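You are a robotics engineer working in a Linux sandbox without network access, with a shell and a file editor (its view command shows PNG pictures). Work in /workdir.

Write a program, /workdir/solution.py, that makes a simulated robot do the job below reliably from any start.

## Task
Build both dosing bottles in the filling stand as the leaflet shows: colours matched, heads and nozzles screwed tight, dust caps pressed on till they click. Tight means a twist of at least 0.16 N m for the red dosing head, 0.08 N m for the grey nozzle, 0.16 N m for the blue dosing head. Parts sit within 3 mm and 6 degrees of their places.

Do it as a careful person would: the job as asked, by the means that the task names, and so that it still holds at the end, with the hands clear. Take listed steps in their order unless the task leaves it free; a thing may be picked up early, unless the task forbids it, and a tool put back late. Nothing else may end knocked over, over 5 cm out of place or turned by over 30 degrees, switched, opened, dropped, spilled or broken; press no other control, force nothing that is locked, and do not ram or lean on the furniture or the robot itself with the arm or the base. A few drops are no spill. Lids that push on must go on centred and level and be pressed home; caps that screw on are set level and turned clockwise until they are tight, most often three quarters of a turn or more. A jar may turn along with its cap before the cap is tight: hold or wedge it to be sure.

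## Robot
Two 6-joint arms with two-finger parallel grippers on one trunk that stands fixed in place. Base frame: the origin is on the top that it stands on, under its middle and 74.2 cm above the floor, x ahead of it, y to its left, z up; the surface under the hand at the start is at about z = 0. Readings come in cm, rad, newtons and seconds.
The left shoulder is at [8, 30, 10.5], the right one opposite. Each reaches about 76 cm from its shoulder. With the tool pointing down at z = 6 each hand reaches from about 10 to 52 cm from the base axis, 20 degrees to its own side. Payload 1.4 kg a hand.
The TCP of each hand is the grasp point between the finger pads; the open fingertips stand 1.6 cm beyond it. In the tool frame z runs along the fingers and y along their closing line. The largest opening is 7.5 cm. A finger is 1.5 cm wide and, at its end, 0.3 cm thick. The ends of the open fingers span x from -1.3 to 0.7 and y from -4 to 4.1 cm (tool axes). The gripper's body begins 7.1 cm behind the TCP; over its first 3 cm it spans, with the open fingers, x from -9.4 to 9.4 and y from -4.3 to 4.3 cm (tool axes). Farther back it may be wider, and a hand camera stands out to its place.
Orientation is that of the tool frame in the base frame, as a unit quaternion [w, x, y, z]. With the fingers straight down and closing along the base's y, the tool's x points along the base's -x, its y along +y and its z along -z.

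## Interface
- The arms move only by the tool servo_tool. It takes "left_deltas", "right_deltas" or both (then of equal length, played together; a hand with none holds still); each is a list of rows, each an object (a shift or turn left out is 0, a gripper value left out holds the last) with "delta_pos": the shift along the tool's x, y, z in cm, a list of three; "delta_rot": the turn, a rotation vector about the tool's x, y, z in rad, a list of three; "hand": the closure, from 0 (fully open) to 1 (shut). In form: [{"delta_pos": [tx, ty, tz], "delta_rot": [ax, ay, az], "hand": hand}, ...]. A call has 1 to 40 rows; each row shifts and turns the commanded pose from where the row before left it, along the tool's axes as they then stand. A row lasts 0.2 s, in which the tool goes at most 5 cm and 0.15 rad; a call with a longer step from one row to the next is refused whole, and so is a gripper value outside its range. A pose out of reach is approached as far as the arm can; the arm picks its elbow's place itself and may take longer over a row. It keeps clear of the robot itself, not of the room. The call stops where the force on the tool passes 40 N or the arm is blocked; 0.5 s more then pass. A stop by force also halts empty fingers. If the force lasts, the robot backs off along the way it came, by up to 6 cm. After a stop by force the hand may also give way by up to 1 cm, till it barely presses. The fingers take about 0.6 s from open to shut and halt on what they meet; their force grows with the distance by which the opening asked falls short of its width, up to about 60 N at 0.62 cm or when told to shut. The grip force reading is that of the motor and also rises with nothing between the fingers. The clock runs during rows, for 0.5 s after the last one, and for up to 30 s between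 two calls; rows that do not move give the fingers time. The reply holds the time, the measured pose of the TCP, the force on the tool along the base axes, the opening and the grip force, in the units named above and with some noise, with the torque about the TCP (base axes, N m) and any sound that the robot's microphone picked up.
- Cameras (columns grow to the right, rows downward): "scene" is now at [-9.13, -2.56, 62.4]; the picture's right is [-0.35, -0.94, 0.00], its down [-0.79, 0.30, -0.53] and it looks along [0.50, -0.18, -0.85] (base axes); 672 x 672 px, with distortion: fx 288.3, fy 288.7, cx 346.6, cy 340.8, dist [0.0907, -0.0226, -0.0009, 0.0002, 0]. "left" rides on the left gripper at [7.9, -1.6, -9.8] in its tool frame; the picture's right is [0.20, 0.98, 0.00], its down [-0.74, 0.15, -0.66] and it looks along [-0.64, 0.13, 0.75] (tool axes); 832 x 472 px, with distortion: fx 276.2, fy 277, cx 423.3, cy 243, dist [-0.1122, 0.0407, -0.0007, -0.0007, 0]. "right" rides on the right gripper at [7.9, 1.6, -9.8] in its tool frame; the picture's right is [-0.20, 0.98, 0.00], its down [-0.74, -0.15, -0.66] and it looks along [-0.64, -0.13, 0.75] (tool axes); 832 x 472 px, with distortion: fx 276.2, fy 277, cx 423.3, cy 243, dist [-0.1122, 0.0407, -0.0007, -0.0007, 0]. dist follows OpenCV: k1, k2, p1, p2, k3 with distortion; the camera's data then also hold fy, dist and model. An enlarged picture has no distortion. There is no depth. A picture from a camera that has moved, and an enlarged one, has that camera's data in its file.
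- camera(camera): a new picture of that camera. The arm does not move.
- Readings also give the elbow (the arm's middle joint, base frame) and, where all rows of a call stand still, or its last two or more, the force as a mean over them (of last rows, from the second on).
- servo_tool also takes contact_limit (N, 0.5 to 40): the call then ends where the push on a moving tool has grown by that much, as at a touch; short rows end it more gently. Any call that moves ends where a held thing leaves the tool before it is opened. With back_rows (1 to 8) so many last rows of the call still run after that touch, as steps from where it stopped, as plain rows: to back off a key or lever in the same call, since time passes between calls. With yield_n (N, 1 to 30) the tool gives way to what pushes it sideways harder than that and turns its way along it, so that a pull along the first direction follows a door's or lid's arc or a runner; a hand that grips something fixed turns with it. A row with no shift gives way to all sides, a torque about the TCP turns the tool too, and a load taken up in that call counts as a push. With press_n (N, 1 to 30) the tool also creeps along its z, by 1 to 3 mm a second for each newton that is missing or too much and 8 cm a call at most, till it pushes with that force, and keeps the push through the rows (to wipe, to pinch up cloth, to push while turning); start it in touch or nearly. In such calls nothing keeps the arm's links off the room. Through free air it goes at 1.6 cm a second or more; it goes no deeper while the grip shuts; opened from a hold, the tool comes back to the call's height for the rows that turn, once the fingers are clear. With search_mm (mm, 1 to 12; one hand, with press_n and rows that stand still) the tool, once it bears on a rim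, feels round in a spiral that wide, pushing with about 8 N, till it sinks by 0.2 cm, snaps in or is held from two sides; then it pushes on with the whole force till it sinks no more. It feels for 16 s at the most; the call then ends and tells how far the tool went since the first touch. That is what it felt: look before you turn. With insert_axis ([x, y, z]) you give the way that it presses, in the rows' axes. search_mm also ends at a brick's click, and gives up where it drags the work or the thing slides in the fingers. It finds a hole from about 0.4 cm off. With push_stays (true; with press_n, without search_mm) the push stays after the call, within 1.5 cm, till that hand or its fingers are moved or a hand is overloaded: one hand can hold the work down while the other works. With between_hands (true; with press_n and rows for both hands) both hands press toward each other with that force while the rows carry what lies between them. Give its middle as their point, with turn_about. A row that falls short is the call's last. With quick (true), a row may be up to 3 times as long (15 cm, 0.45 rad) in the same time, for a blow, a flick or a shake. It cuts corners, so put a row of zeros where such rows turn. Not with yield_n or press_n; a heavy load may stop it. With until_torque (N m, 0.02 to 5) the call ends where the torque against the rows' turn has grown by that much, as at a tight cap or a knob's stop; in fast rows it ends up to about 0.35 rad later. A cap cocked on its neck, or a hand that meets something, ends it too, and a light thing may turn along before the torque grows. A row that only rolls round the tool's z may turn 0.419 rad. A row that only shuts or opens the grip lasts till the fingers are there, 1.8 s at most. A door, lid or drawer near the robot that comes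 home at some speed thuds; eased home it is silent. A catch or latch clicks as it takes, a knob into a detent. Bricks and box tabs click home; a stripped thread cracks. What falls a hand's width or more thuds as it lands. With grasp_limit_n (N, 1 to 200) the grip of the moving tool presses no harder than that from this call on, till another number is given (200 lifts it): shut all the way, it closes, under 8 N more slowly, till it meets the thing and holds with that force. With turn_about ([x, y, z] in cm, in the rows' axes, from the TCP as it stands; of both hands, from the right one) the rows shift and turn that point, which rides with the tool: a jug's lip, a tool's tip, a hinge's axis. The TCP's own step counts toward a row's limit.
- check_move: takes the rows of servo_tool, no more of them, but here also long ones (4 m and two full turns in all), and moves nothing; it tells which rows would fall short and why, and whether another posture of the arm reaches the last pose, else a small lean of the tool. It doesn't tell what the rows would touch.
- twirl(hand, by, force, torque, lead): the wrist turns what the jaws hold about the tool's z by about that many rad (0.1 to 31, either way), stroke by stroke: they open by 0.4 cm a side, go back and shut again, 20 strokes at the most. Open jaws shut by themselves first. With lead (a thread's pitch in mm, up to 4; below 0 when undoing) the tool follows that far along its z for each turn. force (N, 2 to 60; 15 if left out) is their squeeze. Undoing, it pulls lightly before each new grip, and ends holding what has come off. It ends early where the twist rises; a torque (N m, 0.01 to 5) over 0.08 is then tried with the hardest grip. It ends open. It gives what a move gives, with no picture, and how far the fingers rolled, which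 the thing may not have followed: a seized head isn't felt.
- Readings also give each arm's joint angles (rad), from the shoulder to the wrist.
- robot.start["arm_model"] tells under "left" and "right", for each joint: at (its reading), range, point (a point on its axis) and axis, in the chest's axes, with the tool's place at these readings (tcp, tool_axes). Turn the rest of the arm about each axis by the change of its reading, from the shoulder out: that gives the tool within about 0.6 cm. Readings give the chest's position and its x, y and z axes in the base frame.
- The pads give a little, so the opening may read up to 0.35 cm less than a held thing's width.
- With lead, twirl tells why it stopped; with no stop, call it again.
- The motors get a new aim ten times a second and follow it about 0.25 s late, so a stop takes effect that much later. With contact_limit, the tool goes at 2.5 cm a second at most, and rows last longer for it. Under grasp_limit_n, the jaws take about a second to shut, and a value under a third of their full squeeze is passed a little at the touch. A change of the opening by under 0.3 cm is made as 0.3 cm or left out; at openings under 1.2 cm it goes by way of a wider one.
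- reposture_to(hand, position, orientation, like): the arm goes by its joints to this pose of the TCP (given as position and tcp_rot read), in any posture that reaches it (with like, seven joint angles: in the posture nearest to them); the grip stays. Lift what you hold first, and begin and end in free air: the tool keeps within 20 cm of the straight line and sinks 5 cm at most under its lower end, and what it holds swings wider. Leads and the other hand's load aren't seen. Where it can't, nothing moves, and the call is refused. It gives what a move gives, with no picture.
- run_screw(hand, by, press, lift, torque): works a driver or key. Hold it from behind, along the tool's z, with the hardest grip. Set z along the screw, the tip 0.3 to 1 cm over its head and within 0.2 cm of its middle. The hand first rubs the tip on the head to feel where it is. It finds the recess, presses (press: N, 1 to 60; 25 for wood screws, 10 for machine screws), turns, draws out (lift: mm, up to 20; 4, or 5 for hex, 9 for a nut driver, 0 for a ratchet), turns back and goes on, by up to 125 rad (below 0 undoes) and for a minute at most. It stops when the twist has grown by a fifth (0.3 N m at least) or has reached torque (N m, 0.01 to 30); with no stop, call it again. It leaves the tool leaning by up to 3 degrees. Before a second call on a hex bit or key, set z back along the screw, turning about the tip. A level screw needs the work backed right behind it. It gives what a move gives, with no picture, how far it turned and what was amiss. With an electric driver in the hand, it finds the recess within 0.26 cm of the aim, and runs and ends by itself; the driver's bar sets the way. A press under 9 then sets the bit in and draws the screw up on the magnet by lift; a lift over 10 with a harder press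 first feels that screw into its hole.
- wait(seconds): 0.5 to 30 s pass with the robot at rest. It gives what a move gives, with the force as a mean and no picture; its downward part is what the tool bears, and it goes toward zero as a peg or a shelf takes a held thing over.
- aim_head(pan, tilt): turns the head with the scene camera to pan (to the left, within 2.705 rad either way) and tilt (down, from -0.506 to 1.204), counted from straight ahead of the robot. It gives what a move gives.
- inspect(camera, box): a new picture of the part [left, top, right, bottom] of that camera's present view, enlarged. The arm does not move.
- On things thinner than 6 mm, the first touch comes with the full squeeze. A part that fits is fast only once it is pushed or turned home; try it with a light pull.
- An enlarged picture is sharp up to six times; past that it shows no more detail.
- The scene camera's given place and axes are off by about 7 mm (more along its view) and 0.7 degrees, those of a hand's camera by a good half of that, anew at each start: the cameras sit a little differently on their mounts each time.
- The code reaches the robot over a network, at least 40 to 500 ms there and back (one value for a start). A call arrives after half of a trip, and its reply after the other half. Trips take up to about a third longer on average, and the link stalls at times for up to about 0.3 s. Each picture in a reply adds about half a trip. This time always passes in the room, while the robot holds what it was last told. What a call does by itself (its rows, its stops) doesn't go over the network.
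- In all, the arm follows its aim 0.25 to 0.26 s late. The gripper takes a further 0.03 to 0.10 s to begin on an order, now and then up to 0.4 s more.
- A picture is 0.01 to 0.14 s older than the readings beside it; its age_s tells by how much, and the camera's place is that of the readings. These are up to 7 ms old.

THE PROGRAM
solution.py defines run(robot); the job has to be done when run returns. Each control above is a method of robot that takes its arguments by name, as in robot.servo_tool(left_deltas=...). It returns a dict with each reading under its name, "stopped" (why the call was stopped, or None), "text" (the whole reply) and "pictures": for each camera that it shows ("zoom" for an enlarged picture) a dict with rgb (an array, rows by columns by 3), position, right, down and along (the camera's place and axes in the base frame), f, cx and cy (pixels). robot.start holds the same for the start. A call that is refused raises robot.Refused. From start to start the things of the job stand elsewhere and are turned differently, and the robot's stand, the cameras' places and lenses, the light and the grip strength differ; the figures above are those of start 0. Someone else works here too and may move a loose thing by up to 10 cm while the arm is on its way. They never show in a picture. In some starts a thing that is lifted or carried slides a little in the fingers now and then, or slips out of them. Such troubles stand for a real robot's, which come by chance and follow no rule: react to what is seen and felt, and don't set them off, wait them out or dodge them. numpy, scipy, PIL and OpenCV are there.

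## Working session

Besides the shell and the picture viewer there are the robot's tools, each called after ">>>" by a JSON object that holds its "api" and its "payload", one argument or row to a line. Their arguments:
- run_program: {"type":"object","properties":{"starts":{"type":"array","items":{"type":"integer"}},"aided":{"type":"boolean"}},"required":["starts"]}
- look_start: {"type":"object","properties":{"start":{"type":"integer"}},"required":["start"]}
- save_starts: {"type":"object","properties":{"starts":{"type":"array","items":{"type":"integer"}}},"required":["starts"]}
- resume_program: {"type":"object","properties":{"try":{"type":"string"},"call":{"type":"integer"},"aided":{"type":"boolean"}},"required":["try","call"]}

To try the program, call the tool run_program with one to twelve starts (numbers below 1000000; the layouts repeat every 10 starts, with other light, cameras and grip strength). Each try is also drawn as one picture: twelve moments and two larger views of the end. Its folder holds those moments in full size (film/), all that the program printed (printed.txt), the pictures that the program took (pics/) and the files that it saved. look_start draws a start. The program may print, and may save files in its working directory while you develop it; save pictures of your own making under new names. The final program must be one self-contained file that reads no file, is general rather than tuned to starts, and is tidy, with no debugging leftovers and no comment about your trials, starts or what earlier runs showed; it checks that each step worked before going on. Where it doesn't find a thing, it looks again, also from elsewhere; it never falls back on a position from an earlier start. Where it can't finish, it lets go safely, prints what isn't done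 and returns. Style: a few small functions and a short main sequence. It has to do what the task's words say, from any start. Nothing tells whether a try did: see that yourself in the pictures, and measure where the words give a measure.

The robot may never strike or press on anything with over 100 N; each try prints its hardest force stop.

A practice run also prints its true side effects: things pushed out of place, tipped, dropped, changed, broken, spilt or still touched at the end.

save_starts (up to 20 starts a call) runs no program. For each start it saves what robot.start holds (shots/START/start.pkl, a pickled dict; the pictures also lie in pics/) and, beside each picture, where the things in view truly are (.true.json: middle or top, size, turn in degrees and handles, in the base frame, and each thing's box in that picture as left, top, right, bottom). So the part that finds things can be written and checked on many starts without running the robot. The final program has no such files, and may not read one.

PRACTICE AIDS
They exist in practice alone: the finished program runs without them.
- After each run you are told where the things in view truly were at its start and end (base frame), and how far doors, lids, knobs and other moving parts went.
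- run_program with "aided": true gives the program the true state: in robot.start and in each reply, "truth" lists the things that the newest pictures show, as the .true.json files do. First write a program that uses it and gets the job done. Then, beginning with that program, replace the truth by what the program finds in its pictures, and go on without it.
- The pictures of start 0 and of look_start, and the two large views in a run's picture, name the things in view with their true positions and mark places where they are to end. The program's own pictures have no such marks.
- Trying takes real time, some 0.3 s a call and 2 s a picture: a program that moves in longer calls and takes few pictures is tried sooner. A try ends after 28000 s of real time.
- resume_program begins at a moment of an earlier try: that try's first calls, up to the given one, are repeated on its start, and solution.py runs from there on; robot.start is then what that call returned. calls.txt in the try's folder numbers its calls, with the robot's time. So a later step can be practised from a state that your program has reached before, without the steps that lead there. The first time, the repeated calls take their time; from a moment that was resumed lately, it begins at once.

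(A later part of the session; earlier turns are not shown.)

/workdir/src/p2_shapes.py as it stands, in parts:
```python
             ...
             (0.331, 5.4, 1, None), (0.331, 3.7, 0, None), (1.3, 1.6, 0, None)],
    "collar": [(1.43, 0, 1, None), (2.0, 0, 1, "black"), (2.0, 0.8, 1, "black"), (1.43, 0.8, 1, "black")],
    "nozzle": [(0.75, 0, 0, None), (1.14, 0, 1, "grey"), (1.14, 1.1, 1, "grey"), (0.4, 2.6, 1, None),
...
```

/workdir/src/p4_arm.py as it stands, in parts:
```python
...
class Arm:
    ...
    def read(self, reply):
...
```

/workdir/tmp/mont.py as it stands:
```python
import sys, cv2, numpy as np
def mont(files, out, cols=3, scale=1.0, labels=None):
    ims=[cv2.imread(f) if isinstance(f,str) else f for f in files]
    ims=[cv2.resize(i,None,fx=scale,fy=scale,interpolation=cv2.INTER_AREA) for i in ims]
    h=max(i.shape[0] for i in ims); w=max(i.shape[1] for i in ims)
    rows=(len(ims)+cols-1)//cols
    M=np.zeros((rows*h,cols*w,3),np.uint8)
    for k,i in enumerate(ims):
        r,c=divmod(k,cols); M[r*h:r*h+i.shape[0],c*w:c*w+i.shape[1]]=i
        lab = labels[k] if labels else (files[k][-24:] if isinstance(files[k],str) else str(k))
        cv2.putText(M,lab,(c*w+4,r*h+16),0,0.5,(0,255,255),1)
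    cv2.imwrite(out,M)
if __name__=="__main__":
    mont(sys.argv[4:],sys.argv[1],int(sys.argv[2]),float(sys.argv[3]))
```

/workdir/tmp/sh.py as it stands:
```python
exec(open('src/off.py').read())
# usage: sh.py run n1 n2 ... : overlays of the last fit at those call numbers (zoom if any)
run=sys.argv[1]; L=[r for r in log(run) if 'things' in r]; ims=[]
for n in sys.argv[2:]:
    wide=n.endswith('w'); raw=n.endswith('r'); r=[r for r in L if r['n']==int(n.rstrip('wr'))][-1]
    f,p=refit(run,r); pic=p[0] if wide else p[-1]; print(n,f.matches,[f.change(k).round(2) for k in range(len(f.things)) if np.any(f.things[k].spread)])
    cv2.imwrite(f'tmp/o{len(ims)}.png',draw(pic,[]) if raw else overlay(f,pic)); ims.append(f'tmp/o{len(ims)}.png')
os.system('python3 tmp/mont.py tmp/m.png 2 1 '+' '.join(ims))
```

```bash
cd /workdir && cat tmp/gba.py; grep -n "fit \(collar\|nozzle\|cap\)" runs/036_start101/log.txt | cut -c1-150 | head -70
```

```text
"""global bundle: gba.py kinds... -- runs...  shared calibration per run and arm, SECTIONS and Stand params"""
exec(open('src/off.py').read())
from multiprocessing import Pool
i=sys.argv.index('--'); KINDS=[k for k in sys.argv[1:i] if k!='stand']; RUNS=sys.argv[i+1:]
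P=[]
for kind in KINDS:
    rows=SECTIONS[kind]
    for c in (0,1):
        groups=[]
        for i,row in enumerate(rows):
            if groups and rows[i-1][c]==row[c]: groups[-1].append(i)
            else: groups.append([i])
        P+=[(kind,c,g) for g in groups if not (c==0 and rows[g[0]][0]==0)]
SN=['LENGTH','WIDTH','BORE','pocket','MARK','row0','row1','h0','h1','TOP'] if 'stand' in sys.argv else []
def get_stand(): return np.array([Stand.LENGTH,Stand.WIDTH,Stand.BORE,Stand.POCKETS['blue'],Stand.MARK,*Stand.MARK_ROWS,*Stand.MARK_HEIGHTS,Stand.TOP])
def set_stand(v):
    Stand.LENGTH,Stand.WIDTH,Stand.BORE,p,Stand.MARK=v[:5]; Stand.POCKETS={'red':-p,'blue':p}; Stand.MARK_ROWS=tuple(v[5:7]); Stand.MARK_HEIGHTS=tuple(v[7:9]); Stand.TOP=v[9]
NP=len(P)+len(SN); C=27
def derivs(shape,pts):
    D=np.zeros((len(pts),3,NP))
    if isinstance(shape,Stand) and SN and len(pts):
        e0=shape.edges(None)[:,:3]; idx=norm(pts[:,None]-e0,axis=2).argmin(1); v=get_stand()
        for j in range(len(SN)):
            set_stand(v+1e-7*np.eye(10)[j]); e1=shape.edges(None)[:,:3]
            if len(e1)==len(e0): D[:,:,len(P)+j]=((e1-e0)/1e-7)[idx]
        set_stand(v)
    if not isinstance(shape,Lathe) or not len(pts): return D
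    rz=np.c_[norm(pts[:,:2],axis=1),pts[:,2]]; out=unit(pts*[1,1,0]); best=np.full(len(pts),9.)
    for kind,foot in shape.pieces:
        rows=SECTIONS[kind]
        for i in range(len(rows)):
            j=(i+1)%len(rows); a,b=np.array(rows[i][:2])+[0,foot],np.array(rows[j][:2])+[0,foot]
            t=np.clip((rz-a)@(b-a)/((b-a)@(b-a)+1e-12),0,1); d=norm(a+t[:,None]*(b-a)-rz,axis=1); m=d<best-1e-7; best[m]=d[m]; D[m]=0
            for p,(k,c,g) in enumerate(P):
                if k==kind: D[m,:,p]=(((i in g)*(1-t)+(j in g)*t)[:,None]*(out if c==0 else Z))[m]
    return D
def normal(job):
    run,rec,cal,own,sections,sv,first,WIN=job; SECTIONS.update(sections); lathe.cache_clear(); set_stand(sv)
    arm=load_arm(rec); things=load_things(rec); pics=[load_pic(run,n) for n in rec['pics']]
    for t in things:
        if t.held and isinstance(t.shape,Lathe): t.spread=(.4,.06,.4,.015,.06,0)
        elif isinstance(t.shape,Lathe) and t.spread[0]>=.2: t.spread=(.6,.6,.02,.003,.003,0)
        elif isinstance(t.shape,Lathe) and t.spread[2]==.3: t.spread=(.06,.06,.02,.005,.005,0)
        elif isinstance(t.shape,Lathe): t.spread=(.05,.05,.01,.003,.003,0)
    arm.error=np.r_[cal,np.zeros(6)]; f=Fit.__new__(Fit); f.arm,f.things=arm,things
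    f.start=np.r_[arm.error,np.zeros(6*len(things))]; f.doubt=np.diag(np.r_[np.full(C,1e-12),ERROR_SPREAD[REST]**2,np.concatenate([np.square(t.spread)+1e-8 for t in things])])
    f.state=np.r_[cal,own]; f.slopes=[jacobian(lambda s:f.in_camera(k,s),f.state) for k in range(len(things))]; f.trace()
    for w in ((5,4,3,2) if first else (2,)): f.refine([(pics[0],w)])
    for w in (((7,5,4,3) if first else (WIN,WIN)) if pics[1:] else ()): f.refine([(pics[0],2),(pics[1],w)])
    S=len(f.state); H=np.zeros((S+NP,)*2); g=np.zeros(S+NP); pr=1/np.diag(f.doubt); pr[:C]=0; H[:S,:S]=np.diag(pr); g[:S]=pr*(f.start-f.state)
    for pic,window in [(pics[0],2)]+[(p,WIN) for p in pics[1:]]:
        for k,t in enumerate(f.things):
            px,across,motion,scale=f.outline(pic,k)
            if len(px)<20: continue
            pose=f.in_camera(k,f.state); e=f.edges[k][:,:3]; pc=apply(pose,e); sh=pic.shows(pic.project(pc)); e,pc=e[sh],pc[sh]
            per=np.stack([pic.project(pc+1e-3*ax)-px for ax in (X,Y,Z)],-1)/1e-3
            J=np.c_[(across[...,None]*motion).sum(1),np.einsum('ni,nij,jk,nkp->np',across,per,pose[:3,:3],derivs(t.shape,e),optimize=True)]
            off,cl=pic.nearest_edges(px,across,window); noise=np.hypot(.4,.012*scale); w=cl**2/noise**2*min(1,100/len(px))/(1+(off/(window/3))**2)
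            H+=(J.T*w)@J; g+=(J.T*w)@off
    o=np.arange(C,S); k=np.r_[:C,S:S+NP]; A=np.linalg.solve(H[np.ix_(o,o)],np.c_[H[np.ix_(o,k)],g[o]]); ok=f.matches[0]>.3
    return (H[np.ix_(k,k)]-H[np.ix_(k,o)]@A[:,:-1])*ok,(g[k]-H[np.ix_(k,o)]@A[:,-1])*ok,f.state[C:],A*ok,f.matches
recs=[]; CAL={}
for run in RUNS:
    last={}
    for r in log(run):
        if 'things' in r and (r['n'] not in last or r['accepted']): last[r['n']]=r
        if 'things' in r and r['accepted']: CAL[run,r['arm']['side']]=r['state'][:C].copy()
    rs=list(last.values()); keep=[r for r in rs if not (r['things'][0][3] and rs.index(r)%2)]
    recs+=[(run,r) for r in keep]
print(len(recs),'records'); keys=list(CAL); own=[r['state'][C:].copy() for run,r in recs]
total=np.zeros(NP); SIG=np.array([(.02 if SECTIONS[k][g[0]][c] in(0,max(r[1] for r in SECTIONS[k])) and c else .04 if c==0 else .06) for k,c,g in P]+[.05]*(len(SN)-1)+[.01]*bool(SN)); sv=get_stand()
for it,WIN in enumerate((4,4,4,3,3,3)):
    with Pool(2) as pool: out=pool.map(normal,[(run,r,CAL[run,r['arm']['side']],o,SECTIONS,sv,it==0,WIN) for (run,r),o in zip(recs,own)],4)
    N=C*len(keys); H=np.zeros((N+NP,)*2); g=np.zeros(N+NP); idx=[np.r_[C*keys.index((run,r['arm']['side']))+np.arange(C),N:N+NP] for run,r in recs]
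    for o,ix in zip(out,idx): H[np.ix_(ix,ix)]+=o[0]; g[ix]+=o[1]
    pr=np.r_[np.tile(ERROR_SPREAD[:C]**-2.,len(keys)),SIG**-2.]; H+=np.diag(pr); g-=pr*np.r_[np.concatenate([CAL[k] for k in keys]),total]
    d=np.linalg.solve(H,g); total+=d[N:]
    for j,k in enumerate(keys): CAL[k]+=d[C*j:C*j+C]
    own=[o[2]+o[3][:,-1]-o[3][:,:-1]@d[ix] for o,ix in zip(out,idx)]
    for (k,c,grp),x in zip(P,d[N:]):
        for i in grp: row=list(SECTIONS[k][i]); row[c]+=x; SECTIONS[k][i]=tuple(row)
    if SN: sv=sv+d[N+len(P):]
    print('match %.3f step %.3f'%(np.mean([o[4][0] for o in out]),abs(d[N:]).max()),flush=True)
sd=np.sqrt(np.diag(inv(H)))[N:]
for k in KINDS:
    print(k,'[', ', '.join('(%g, %g, %d, %s)'%(round(r,3),round(z,2),rim,json.dumps(p).replace('null','None')) for r,z,rim,p in SECTIONS[k]),']')
    print('   ',' '.join('%s%s %+.2f%s'%('rz'[c],g[0],t,'?'*int(s>.015)) for (kk,c,g),t,s in zip(P,total,sd) if kk==k))
if SN: print(dict(zip(SN,sv.round(3).tolist())))
for k in keys: print(k,CAL[k].round(3))
by={}
for (run,r),o,x in zip(recs,out,own):
    d,_,sp,held,_=r['things'][0]; by.setdefault((d[0] if d[0]!='lathe' else d[2][-1][0],'held' if held else 'loose' if sp[0]>=.2 else 'seated'),[]).append(np.r_[o[4][0],x[6:12],x[:3]])
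for k,v in sorted(by.items()): print(k,len(v),np.mean(v,0).round(3),'rest sd',np.std(v,0)[7:].round(3))
pickle.dump((SECTIONS,sv,CAL),open('tmp/gba.pkl','wb'))
512: 733 1084.7 fit collar 0.69 [ 0.11  0.12 -0.03] [-0.  0.] | fingers 0.95 cam [ 0.006  0.052 -0.058 -0.001  0.     0.   ]
516: 737 1089.1 fit collar 0.74 [ 0.06  0.03 -0.02] [0.1 0.1] | fingers 0.16 cam [ 0.006  0.047 -0.034 -0.    -0.    -0.   ]
524: 750 1108.2 fit collar 0.54 [0.21 0.03 0.03] [0.  0.2] | head* 0.57 [-0.07  0.    0.01] [-0.3 -0.1] | stand 0.86 | head* 0.66 [ 0.08 -0.03  0.01] 
525: 750 1108.2 fit collar 0.49 [ 0.36  0.05 -0.1 ] [ 0.2 -0.9] | head* 0.57 [-0.07  0.    0.01] [-0.3 -0.1] | stand 0.86 | head* 0.66 [ 0.08 -0.03  0
528: 753 1111.3 fit collar 0.63 [ 0.04  0.01 -0.05] [-0.  -0.1] | head* 0.54 [-0.06  0.02  0.01] [-0.3 -0.1] | stand 0.85 | head* 0.73 [0.08 0.01 0.  
529: 753 1111.3 fit collar 0.58 [ 0.19  0.02 -0.19] [-0.4 -1.1] | head* 0.54 [-0.06  0.02  0.01] [-0.3 -0.1] | stand 0.85 | head* 0.74 [0.08 0.01 0.  
534: 761 1119.1 fit collar 0.79 [ 0.05  0.01 -0.04] [ 0.1 -0.1] | head* 0.70 [-0.07  0.05 -0.01] [-0.3 -0.3] | stand 0.97 | head* 0.53 [ 0.1  -0.02 -0
537: 766 1122.9 fit collar 0.65 [-0.07  0.08 -0.08] [-1.8  0.6] | head* 0.72 [-0.03  0.04  0.01] [-0.3 -0.3] | stand 0.65 | head* 0.49 [ 0.13 -0.02 -0
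542: 772 1129.3 fit collar* 0.56 [-0.09  0.07 -0.  ] [-0.  -0.1] | stand 0.88 | head* 0.69 [ 0.04 -0.03  0.  ] [ 0.1 -0.2] | fingers 0.26 cam [-0.031 
548: 788 1146.7 fit collar 0.78 [ 0.06 -0.15 -0.03] [0.1 0.2] | fingers 1.00 cam [-0.001  0.021 -0.076 -0.002  0.     0.   ]
552: 792 1150.9 fit collar 0.84 [ 0.01 -0.04 -0.02] [0. 0.] | fingers 0.74 cam [ 0.001  0.04  -0.051 -0.001 -0.    -0.   ]
560: 803 1168.9 fit collar 0.75 [ 0.03 -0.01 -0.01] [-0.1 -0.3] | head* 0.59 [ 0.11 -0.06  0.01] [-0.  -0.6] | stand 0.51 | collar* 0.67 [-0.16 -0.   
561: 803 1168.9 fit collar 0.71 [ 0.05 -0.02 -0.05] [-0.2 -0.7] | head* 0.59 [ 0.11 -0.06  0.01] [-0.  -0.6] | stand 0.51 | collar* 0.67 [-0.16 -0.   
564: 806 1172.0 fit collar 0.68 [ 0.01 -0.   -0.02] [-0.1 -0.2] | head* 0.50 [ 0.1  -0.06  0.01] [-0.1 -0.5] | stand 0.28 | collar* 0.80 [-0.17  0.06 
565: 806 1172.0 fit collar 0.65 [ 0.02 -0.01 -0.04] [-0.3 -0.7] | head* 0.50 [ 0.1  -0.06  0.01] [-0.1 -0.5] | stand 0.28 | collar* 0.80 [-0.17  0.06 
570: 814 1179.8 fit collar 0.97 [ 0.01 -0.    0.01] [-0.1  0.1] | head* 0.66 [ 0.09 -0.05  0.02] [-0.  -0.4] | stand 0.58 | collar* 0.47 [-0.08  0.06 
573: 819 1183.6 fit collar 0.94 [-0.03 -0.08 -0.13] [0.1 0.4] | head* 0.66 [ 0.08 -0.11  0.01] [-0.1 -0.3] | stand 0.64 | collar* 0.45 [-0.08  0.07 -0
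578: 825 1190.2 fit collar* 0.50 [ 0.03 -0.04  0.02] [ 0.1 -0. ] | stand 0.48 | collar* 0.69 [-0.16  0.02  0.01] [0. 0.] | fingers 0.80 cam [-0.075 -0
584: 835 1210.6 fit nozzle 0.39 [ 0.11 -0.05 -0.02] [-0.3 -0.1] | fingers 0.28 cam [-0.001  0.051 -0.043  0.     0.     0.   ]
588: 839 1214.3 fit nozzle 0.43 [ 0.1  -0.01 -0.03] [-0.4 -0.1] | fingers 0.51 cam [-0.003  0.058 -0.051  0.001  0.     0.   ]
596: 850 1228.0 fit nozzle 0.63 [ 0.13  0.04 -0.08] [-0.3 -0.9] | collar* 0.40 [-0.06 -0.03 -0.01] [-0.5 -0.2] | stand 0.87 | collar* 0.50 [ 0.02 -0.0
597: 850 1228.0 fit nozzle 0.66 [ 0.15  0.05 -0.1 ] [-0.3 -1.3] | collar* 0.40 [-0.06 -0.03 -0.01] [-0.5 -0.2] | stand 0.87 | collar* 0.50 [ 0.02 -0.0
600: 853 1230.3 fit nozzle 0.72 [ 0.03  0.01 -0.02] [-0.  -0.2] | collar* 0.39 [-0.05  0.01 -0.02] [-0.3 -0.2] | stand 0.93 | collar* 0.61 [ 0.01 -0.0
601: 853 1230.3 fit nozzle 0.69 [ 0.03  0.02 -0.03] [ 0.1 -0.2] | collar* 0.39 [-0.05 -0.01 -0.02] [-0.4 -0.2] | stand 0.93 | collar* 0.61 [ 0.01 -0.0
606: 861 1237.3 fit nozzle 0.70 [ 0.  0. -0.] [-0.  -0.1] | collar* 0.40 [-0.05 -0.   -0.01] [-0.4 -0.2] | stand 0.87 | collar* 0.56 [ 0.02 -0.04 -0. 
607: 861 1237.3 fit nozzle 0.71 [-0.01 -0.    0.01] [ 0.1 -0.3] | collar* 0.40 [-0.05  0.   -0.01] [-0.3 -0.2] | stand 0.87 | collar* 0.56 [ 0.02 -0.0
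610: 864 1239.7 fit nozzle 0.71 [ 0. -0. -0.] [ 0.1 -0. ] | collar* 0.40 [-0.05 -0.01 -0.01] [-0.3 -0.2] | stand 0.84 | collar* 0.63 [ 0.02 -0.02  0. 
611: 864 1239.7 fit nozzle 0.70 [0. 0. 0.] [ 0.2 -0.1] | collar* 0.39 [-0.05 -0.01 -0.01] [-0.4 -0.2] | stand 0.84 | collar* 0.63 [ 0.03 -0.02  0.  ] 
616: 871 1245.8 fit nozzle 0.70 [-0.  0. -0.] [-0. -0.] | collar* 0.39 [-0.05 -0.01 -0.01] [-0.3 -0.3] | stand 0.86 | collar* 0.60 [ 0.02 -0.02 -0.  ]
617: 871 1245.8 fit nozzle 0.69 [ 0.    0.   -0.01] [0.  0.1] | collar* 0.39 [-0.05 -0.01 -0.01] [-0.3 -0.3] | stand 0.86 | collar* 0.60 [ 0.02 -0.02 
620: 874 1248.1 fit nozzle 0.69 [ 0. -0.  0.] [ 0. -0.] | collar* 0.40 [-0.04 -0.   -0.01] [-0.3 -0.3] | stand 0.86 | collar* 0.62 [ 0.03 -0.03  0.  ]
621: 874 1248.1 fit nozzle 0.69 [-0.01 -0.    0.01] [ 0.  -0.2] | collar* 0.40 [-0.04 -0.   -0.01] [-0.3 -0.3] | stand 0.86 | collar* 0.62 [ 0.03 -0.0
626: 879 1252.3 fit nozzle 0.73 [ 0.05  0.01 -0.06] [-0.2 -0.9] | collar* 0.41 [-0.02 -0.02 -0.01] [ 0.5 -0.8] | stand 0.83 | collar* 0.69 [0.09 0.01 
679: 969 1422.5 fit nozzle 0.53 [-0.16  0.01  0.02] [1.2 1.2] | collar* 0.48 [-0.08  0.   -0.01] [0.1 0.2] | stand 0.66 | collar* 0.78 [ 0.07 -0.04  0
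684: 975 1431.2 fit nozzle* 0.42 [-0.06 -0.   -0.01] [-0.2 -0.1] | stand 0.95 | collar* 0.57 [ 0.02 -0.05 -0.02] [0.2 0.4] | fingers 0.30 cam [-0.029 
706:1012 1489.3 fit nozzle 0.59 [-0.01  0.11 -0.01] [ 0.1 -0.1] | fingers 0.98 cam [-0.008  0.026 -0.026  0.     0.     0.   ]
710:1016 1493.5 fit nozzle 0.62 [ 0.01  0.07 -0.02] [ 0.3 -0.1] | fingers 0.57 cam [-0.005  0.043 -0.039  0.     0.     0.   ]
718:1029 1510.7 fit nozzle 0.73 [ 0.16 -0.03 -0.09] [-0.1 -0.8] | collar* 0.44 [ 0.08 -0.05  0.  ] [ 0.  -0.3] | stand 0.52 | nozzle* 0.46 [-0.1  -0.0
719:1029 1510.7 fit nozzle 0.42 [-0.23  0.06 -0.19] [ -0.  -22.3] | collar* 0.44 [ 0.08 -0.05 -0.  ] [ 0.  -0.3] | stand 0.55 | nozzle* 0.41 [-0.1  -0
722:1032 1513.2 fit nozzle 0.71 [ 0.    0.   -0.01] [ 0.  -0.1] | collar* 0.43 [ 0.08 -0.04  0.01] [ 0.2 -0.3] | stand 0.45 | nozzle* 0.55 [-0.02 -0. 
723:1032 1513.2 fit nozzle 0.69 [-0.    0.01  0.  ] [ 0.1 -0.5] | collar* 0.43 [ 0.08 -0.04  0.01] [ 0.2 -0.3] | stand 0.46 | nozzle* 0.55 [-0.02  0. 
728:1044 1524.0 fit nozzle 0.77 [ 0.07 -0.02 -0.08] [ 0.  -0.8] | collar* 0.46 [ 0.03 -0.03 -0.01] [0.1 0.7] | stand 0.49 | nozzle* 0.66 [-0.01 -0.02 
780:1131 1689.4 fit nozzle 0.60 [-0.01  0.1   0.09] [0.5 0.7] | collar* 0.60 [-0.02  0.04 -0.02] [-0.6 -0.1] | stand 0.54 | nozzle* 0.72 [-0.19  0.   
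785:1137 1697.0 fit nozzle* 0.50 [-0.06  0.15 -0.01] [ 0.1 -0.2] | stand 0.36 | nozzle* 0.58 [-0.09 -0.07  0.01] [-0.1 -0.3] | fingers 0.79 cam [-0.08
791:1149 1715.4 fit cap 0.95 [ 0.03  0.05 -0.02] [-0.2  0.1] | fingers 0.21 cam [ 0.001  0.041 -0.035 -0.     0.     0.   ]
795:1153 1719.5 fit cap 0.90 [ 0.04  0.03 -0.01] [-0.1  0.1] | fingers 0.42 cam [ 0.002  0.02  -0.018 -0.     0.     0.   ]
803:1164 1735.2 fit cap 0.95 [-0.01  0.02  0.03] [0.1 0.3] | nozzle* 0.48 [-0.08  0.02 -0.  ] [-0.2 -0. ] | stand 0.78 | nozzle* 0.53 [ 0.02  0.12 -0.
804:1164 1735.2 fit cap 0.95 [-0.01  0.02  0.03] [0.1 0.4] | nozzle* 0.47 [-0.08  0.02 -0.  ] [-0.2 -0. ] | stand 0.78 | nozzle* 0.53 [ 0.02  0.12 -0.
807:1167 1739.1 fit cap 0.96 [-0.    0.    0.01] [ 0. -0.] | nozzle* 0.53 [-0.03  0.03 -0.02] [-0.2 -0.1] | stand 0.87 | nozzle* 0.55 [-0.02  0.11  0.
808:1167 1739.1 fit cap 0.96 [-0.    0.    0.01] [ 0. -0.] | nozzle* 0.53 [-0.03  0.03 -0.02] [-0.2 -0.1] | stand 0.87 | nozzle* 0.55 [-0.02  0.11  0.
813:1174 1745.4 fit cap 0.96 [-0.03  0.    0.02] [0.1 0.2] | nozzle* 0.57 [-0.07  0.01 -0.01] [-0.3  0.1] | stand 0.94 | nozzle* 0.58 [-0.04  0.15  0.
821:1182 1753.3 fit cap 0.93 [-0.07  0.02  0.05] [-0.2  0. ] | nozzle* 0.61 [-0.06  0.01 -0.02] [-0.4  0.2] | stand 0.81 | nozzle* 0.56 [-0.03  0.11  
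826:1188 1759.8 fit cap* 0.59 [-0.06 -0.01 -0.03] [-0.3 -0.1] | stand 1.00 | nozzle* 0.54 [-0.    0.15 -0.  ] [ 0.  -0.2] | fingers 0.31 cam [-0.047 -
832:1212 1779.5 fit cap 0.93 [ 0.08 -0.05 -0.02] [-0.   0.3] | fingers 0.80 cam [-0.004  0.02  -0.037 -0.     0.     0.   ]
836:1216 1783.4 fit cap 0.94 [ 0.03  0.   -0.01] [0.2 0.3] | fingers 0.64 cam [-0.001  0.012 -0.023 -0.001 -0.    -0.   ]
844:1226 1798.5 fit cap 0.95 [-0.08  0.   -0.1 ] [0.2 0.6] | nozzle* 0.60 [0.03 0.12 0.  ] [-0.1 -0.6] | stand 0.43 | cap* 0.44 [-0.    0.04 -0.02] [ 
845:1226 1798.5 fit cap 0.94 [-0.08  0.   -0.1 ] [0.2 0.6] | nozzle* 0.60 [0.03 0.12 0.  ] [-0.1 -0.6] | stand 0.43 | cap* 0.45 [ 0.01  0.04 -0.02] [ 
848:1229 1802.6 fit cap 0.97 [0. 0. 0.] [-0.  0.] | nozzle* 0.63 [ 0.05  0.13 -0.  ] [-0.1 -0.7] | stand 0.41 | cap* 0.38 [-0.15  0.    0.  ] [-0.1 -0
849:1229 1802.6 fit cap 0.97 [0. 0. 0.] [-0.  0.] | nozzle* 0.63 [ 0.05  0.13 -0.01] [-0.1 -0.7] | stand 0.41 | cap* 0.40 [-0.15  0.    0.  ] [-0.1 -0
854:1236 1808.9 fit cap 0.98 [-0.01  0.    0.01] [0. 0.] | nozzle* 0.63 [ 0.04  0.12 -0.01] [-0.2 -0.6] | stand 0.45 | cap* 0.39 [-0.04 -0.01 -0.01] [
862:1244 1816.8 fit cap 0.95 [-0.06  0.13  0.07] [-0.  -0.3] | nozzle* 0.62 [ 0.09  0.14 -0.02] [ 0.  -0.9] | stand 0.48 | cap* 0.58 [-0.18 -0.09  0.0
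867:1250 1823.4 fit cap* 0.65 [-0.01  0.14  0.02] [ 0.2 -0.4] | stand 0.39 | cap* 0.56 [-0.11 -0.05 -0.01] [-0.  -0.3] | fingers 0.77 cam [-0.081 -0.0
```

```bash
cd /workdir && python3 tmp/sh.py runs/036_start101 737 814 839 1044 975 1137 >/dev/null; cp tmp/m.png tmp/m1.png;  python3 tmp/sh.py runs/036_start101 839r 1016r 975r 1137r 1182 1250 > /dev/null
```

```text
(no output)
```

View /workdir/tmp/m1.png

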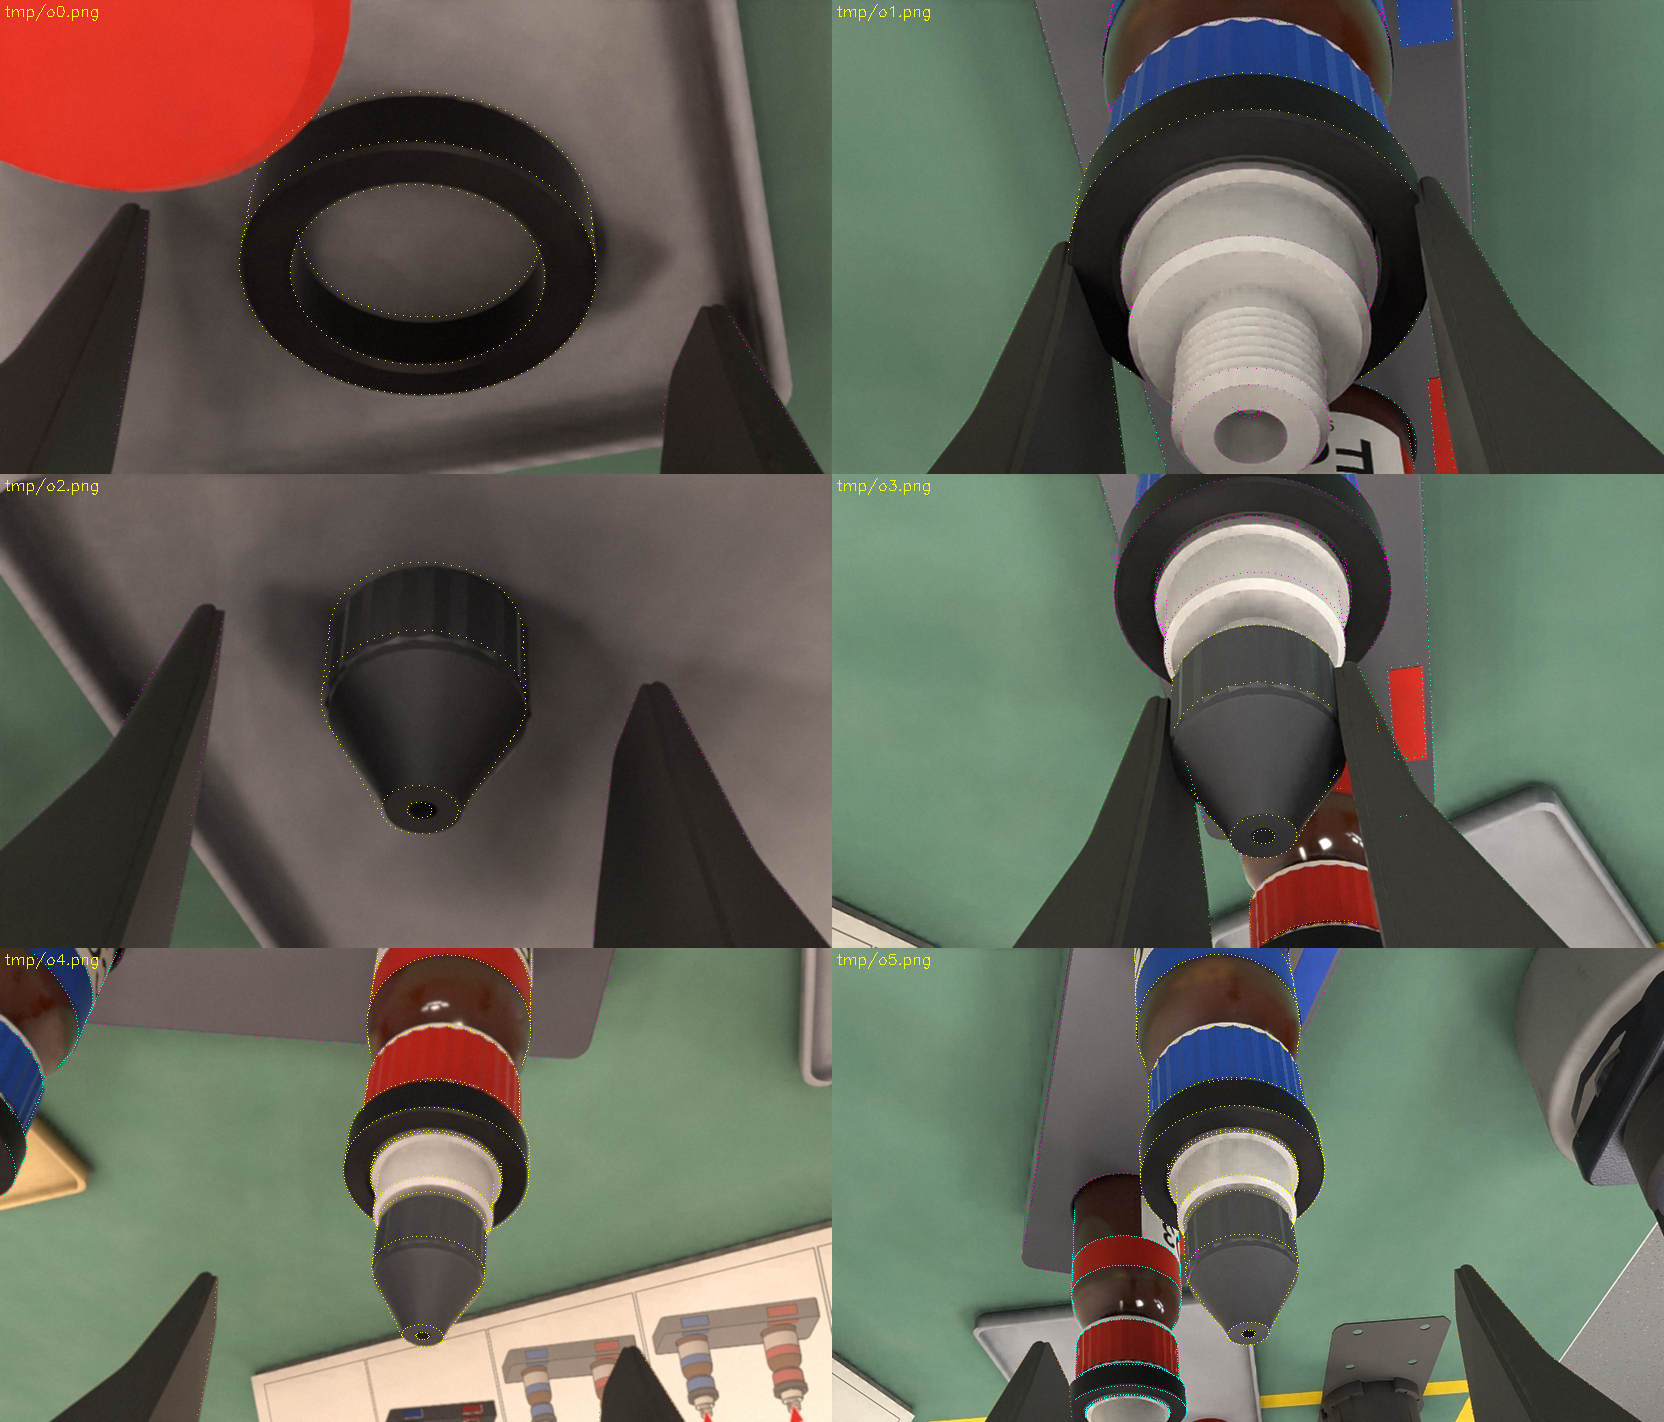

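View /workdir/tmp/m.png

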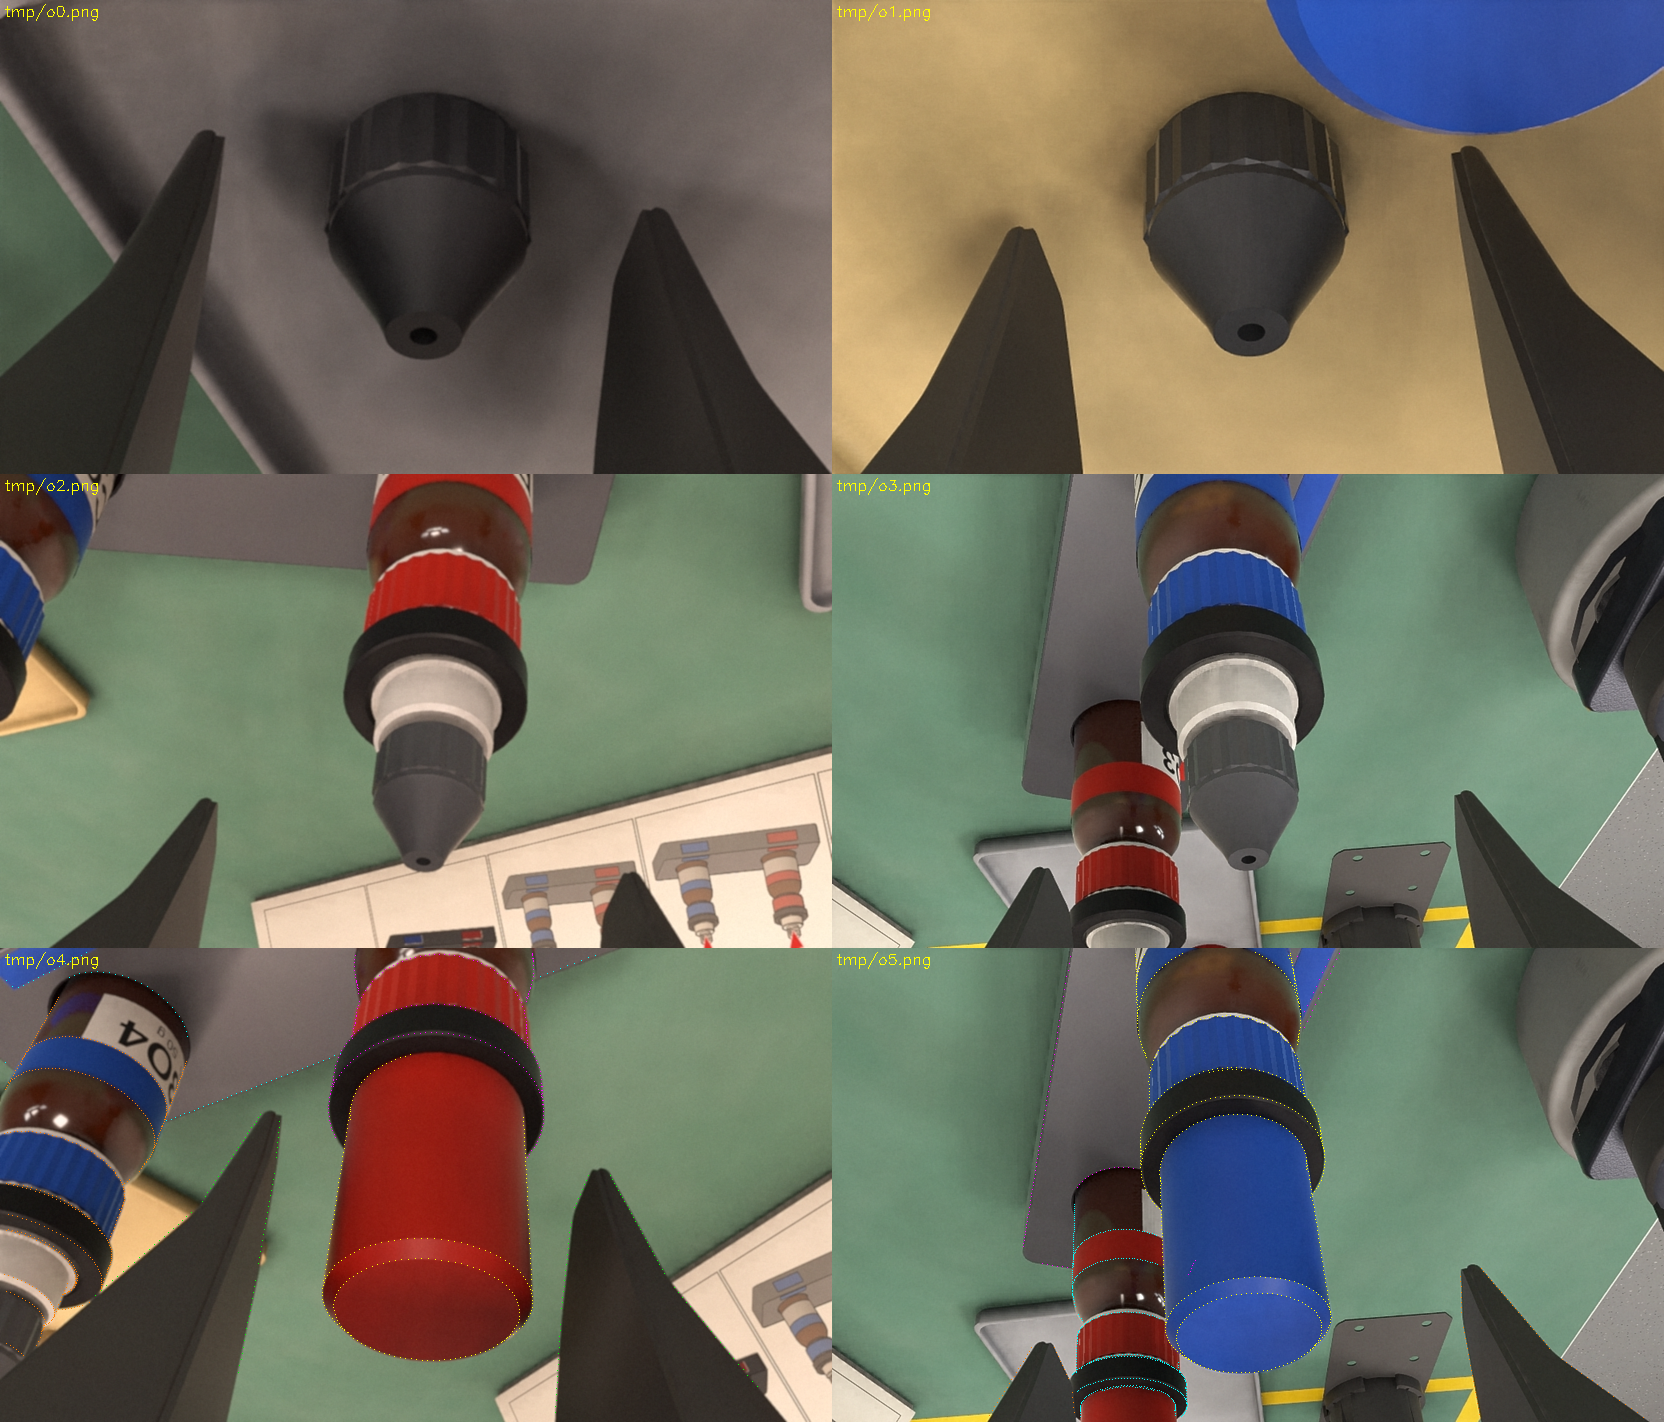

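```bash
cd /workdir && python3 - <<'EOF'
import re
s=open('src/p2_shapes.py').read()
a=s.index('    "collar":'); b=s.index('    "cap":')
s=s[:a]+'''    "collar": [(1.43, 0, 1, None), (2.0, 0, 1, "black"), (2.0, 0.85, 1, "black"), (1.43, 0.85, 1, "black")],
    "nozzle": [(0.75, 0, 0, None), (1.04, 0, 0, None), (1.16, 0.1, 1, "grey"), (1.16, 1.08, 1, None),
               (1.07, 1.27, 1, "grey"), (0.5, 2.3, 0, None), (0.39, 2.6, 1, None), (0.14, 2.6, 1, None),
               (0.14, 1.3, 0, None), (0.75, 1.3, 0, None)],
'''+s[b:]
open('src/p2_shapes.py','w').write(s)
s=open('tmp/gba.py').read()
s=s.replace("""    rs=list(last.values()); keep=[r for r in rs if not (r['things'][0][3] and rs.index(r)%2)]
""","""    rs=list(last.values()); keep=[r for i,r in enumerate(rs) if 'resting' in r or not (r['things'][0][3] and i%2)]
    for r in keep:
        if 'resting' in r:
            (d0,*_),(d1,*rest)=r['things'][:2]
            r['things']=[(('lathe',d1[1],tuple(p for p in d1[2] if p[0]!='nothing')+((d0[2][0][0],r['resting']),)),*rest)]+r['things'][2:]
            r['state']=np.r_[r['state'][:33],r['state'][39:]]
    keep=[r for r in keep if r['n']<LIMIT.get(run,1e9)]
""").replace("recs=[]; CAL={}","recs=[]; CAL={}; LIMIT={r.split(':')[0]:int(r.split(':')[1]) for r in RUNS if ':' in r}; RUNS=[r.split(':')[0] for r in RUNS]")
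open('tmp/gba.py','w').write(s)
EOF
time OMP_NUM_THREADS=1 python3 tmp/gba.py stand bottle head collar nozzle cap -- runs/036_start101 runs/036_start105:198 runs/036_start106:198 runs/036_start108:204 2>&1 | cut -c1-600
```

```text
173 records
match 0.683 step 0.054
match 0.670 step 0.023
match 0.677 step 0.017
match 0.651 step 0.016
match 0.657 step 0.013
match 0.662 step 0.010
bottle [ (0, 0, 0, None), (1.85, 0, 0, None), (2.004, 0.22, 1, None), (2.004, 4.8, 1, "own"), (2.004, 6.1, 1, "brown"), (1.886, 6.69, 0, "brown"), (1.685, 7.09, 0, "brown"), (1.167, 7.67, 0, "brown"), (1.167, 8.13, 0, None), (1.225, 8.18, 0, "brown"), (1.225, 8.72, 0, None), (1.159, 9.18, 1, None), (0.932, 9.18, 1, None), (0.932, 7, 0, None), (0, 7, 0, None) ]
    r1 -0.00? r2 -0.00 r5 +0.01 r6 +0.01 r7 +0.00 r9 -0.01 r11 -0.01 r12 +0.03 z0 +0.00? z2 +0.05 z3 +0.03 z4 +0.03 z5 +0.01 z6 +0.00 z7 +0.04 z8 +0.02? z9 +0.02? z10 +0.00? z11 +0.04 z13 +0.00?
head [ (1.3, 0.01, 0, None), (1.596, 0.01, 0, None), (1.78, 0.21, 1, "own"), (1.78, 1.81, 1, None), (1.639, 2.03, 0, "white"), (1.404, 2.03, 0, None), (1.404, 2.87, 1, None), (1.253, 2.87, 0, "white"), (1.253, 3.88, 1, "white"), (0.745, 3.88, 0, "white"), (0.745, 5.26, 1, None), (0.65, 5.38, 1, None), (0.335, 5.38, 1, None), (0.335, 3.7, 0, None), (1.3, 1.6, 0, None) ]
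    r0 +0.00? r1 -0.05? r2 +0.01 r4 -0.00? r5 +0.00 r7 +0.01 r9 +0.00 r11 +0.00 r12 +0.00 r14 +0.00? z0 +0.01? z2 +0.06 z3 -0.02 z4 -0.00? z6 -0.01 z8 -0.01 z10 -0.02 z11 -0.02 z13 +0.00? z14 +0.00?
collar [ (1.442, 0.01, 1, None), (1.976, 0.01, 1, "black"), (1.976, 0.75, 1, "black"), (1.409, 0.75, 1, "black") ]
    r0 +0.01 r1 -0.02 r3 -0.02 z0 +0.01 z2 -0.10
nozzle [ (0.75, -0.01, 0, None), (1.072, -0.01, 0, None), (1.129, 0.07, 1, "grey"), (1.129, 1.06, 1, None), (1.072, 1.29, 1, "grey"), (0.498, 2.26, 0, None), (0.394, 2.54, 1, None), (0.138, 2.54, 1, None), (0.138, 1.3, 0, None), (0.75, 1.3, 0, None) ]
    r0 +0.00? r1 +0.03? r2 -0.03 r4 +0.00 r5 -0.00 r6 +0.00 r7 -0.00 r9 +0.00? z0 -0.01? z2 -0.03 z3 -0.02 z4 +0.02 z5 -0.04? z6 -0.06 z8 +0.00?
cap [ (1.4, -0.01, 0, None), (1.591, -0.01, 1, "own"), (1.591, 3.97, 1, None), (1.395, 4.18, 1, "own"), (0, 4.18, 0, None), (0, 4.05, 0, None), (1.4, 3.9, 0, None) ]
    r0 +0.00? r1 -0.01 r3 -0.01 r6 +0.00? z0 -0.01 z2 -0.03 z3 -0.02 z5 +0.00? z6 +0.00?
{'LENGTH': 9.904, 'WIDTH': 3.549, 'BORE': 2.089, 'pocket': 5.563, 'MARK': 1.8, 'row0': -2.454, 'row1': -3.366, 'h0': 0.676, 'h1': 2.207, 'TOP': 2.815}
('runs/036_start101', 'right') [-0.015  0.011  0.002  0.025 -0.01  -0.066  0.003  0.001  0.001  0.001  0.002  0.001 -1.416  1.559 -0.438 -0.002 -0.021 -0.044 -0.047  0.458  0.052  0.008  0.003  0.    -0.039 -0.03  -0.159]
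('runs/036_start101', 'left') [-0.018  0.008  0.001 -0.024 -0.038  0.045  0.003  0.001  0.001  0.002  0.003  0.     0.828  1.097 -0.26   0.    -0.019 -0.052 -0.152 -0.061  0.057  0.017  0.01  -0.002  0.041 -0.018 -0.083]
('runs/036_start105', 'right') [-0.006  0.009  0.016  0.017  0.02  -0.023  0.002  0.001  0.004  0.     0.002  0.     2.273  0.885 -0.281  0.001 -0.021 -0.018  0.4    0.012 -1.293  0.007  0.    -0.006  0.011 -0.022 -0.25 ]
('runs/036_start106', 'right') [ 0.014  0.009  0.005 -0.012 -0.002  0.052  0.002 -0.001  0.002 -0.     0.001  0.    -0.097 -1.044 -0.392 -0.001 -0.021  0.041 -0.447  0.338 -0.606  0.001  0.008  0.001 -0.036 -0.024 -0.308]
('runs/036_start108', 'right') [-0.007  0.02   0.01  -0.029  0.032  0.008  0.002  0.001  0.002  0.001  0.002  0.     0.269  2.087 -0.27   0.003 -0.033 -0.021 -0.307  0.175  0.367  0.005  0.004 -0.002  0.001 -0.018 -0.241]
('bottle', 'held') 11 [ 0.727 -0.011  0.001 -0.005 -0.001  0.    -0.     0.024  0.     0.023] rest sd [0.02  0.037 0.022]
('bottle', 'loose') 16 [ 0.714 -0.074 -0.03   0.009 -0.001 -0.005 -0.     0.003 -0.     0.021] rest sd [0.004 0.    0.02 ]
('bottle', 'seated') 16 [ 0.766 -0.003 -0.027  0.002  0.002 -0.001 -0.     0.005 -0.018  0.025] rest sd [0.015 0.029 0.017]
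('cap', 'held') 2 [ 0.812 -0.051  0.005  0.073 -0.     0.005 -0.     0.033 -0.012  0.027] rest sd [0.022 0.031 0.013]
('cap', 'loose') 4 [ 0.73   0.025  0.034 -0.013 -0.     0.002  0.    -0.003  0.    -0.029] rest sd [0.003 0.    0.007]
('cap', 'seated') 6 [ 0.701 -0.046  0.065  0.006 -0.001 -0.003  0.     0.011 -0.021  0.015] rest sd [0.011 0.031 0.037]
('collar', 'held') 2 [ 0.531  0.062  0.004  0.078 -0.009 -0.01  -0.     0.019 -0.005  0.009] rest sd [0.021 0.003 0.012]
('collar', 'loose') 4 [ 0.474  0.053  0.027 -0.001  0.001 -0.     0.    -0.001 -0.    -0.002] rest sd [0.002 0.    0.014]
('collar', 'seated') 6 [ 0.46  -0.028 -0.016 -0.003  0.001 -0.002  0.    -0.015  0.005  0.031] rest sd [0.005 0.032 0.017]
('guide', 'held') 2 [ 0.535  0.026  0.002  0.011  0.     0.003 -0.     0.045 -0.018  0.009] rest sd [0.011 0.022 0.017]
('guide', 'loose') 4 [ 0.39   0.062  0.036 -0.005 -0.     0.     0.    -0.002 -0.    -0.012] rest sd [0.002 0.    0.01 ]
('guide', 'seated') 4 [ 0.632 -0.005 -0.005 -0.01   0.002 -0.001 -0.     0.003  0.     0.031] rest sd [0.014 0.021 0.006]
('head', 'held') 2 [ 0.694  0.022 -0.002  0.013 -0.002  0.009  0.     0.034 -0.034 -0.017] rest sd [0.003 0.035 0.015]
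('head', 'loose') 6 [ 0.531  0.077  0.03  -0.006 -0.001  0.001 -0.    -0.002 -0.    -0.013] rest sd [0.001 0.    0.006]
('head', 'seated') 4 [ 0.717 -0.027 -0.025 -0.013  0.001 -0.002 -0.    -0.018 -0.002  0.009] rest sd [0.021 0.022 0.016]
('nozzle', 'held') 4 [ 0.634 -0.245 -0.023  0.227 -0.005  0.019  0.     0.003 -0.007  0.007] rest sd [0.017 0.022 0.02 ]
('nozzle', 'loose') 4 [ 0.405  0.033  0.043 -0.017 -0.001  0.     0.    -0.006  0.    -0.037] rest sd [0.003 0.    0.016]
('nozzle', 'seated') 6 [ 0.439 -0.029  0.011  0.008  0.002 -0.001  0.    -0.005 -0.006  0.033] rest sd [0.016 0.034 0.028]
('pin', 'held') 2 [ 0.693  0.089  0.006 -0.07  -0.001  0.006 -0.     0.033 -0.02   0.004] rest sd [0.004 0.    0.002]
('pin', 'loose') 4 [ 0.634  0.108  0.04  -0.003  0.    -0.    -0.    -0.001 -0.    -0.007] rest sd [0.    0.    0.002]
('pin', 'seated') 4 [ 0.808  0.001  0.008 -0.004  0.002  0.     0.    -0.008 -0.024 -0.016] rest sd [0.004 0.029 0.011]
('stand', 'seated') 60 [ 0.698  0.    -0.    -0.    -0.    -0.    -0.    -0.009  0.012 -0.021] rest sd [0.041 0.028 0.023]
real	1m38.979s
user	3m0.642s
sys	0m12.214s
```

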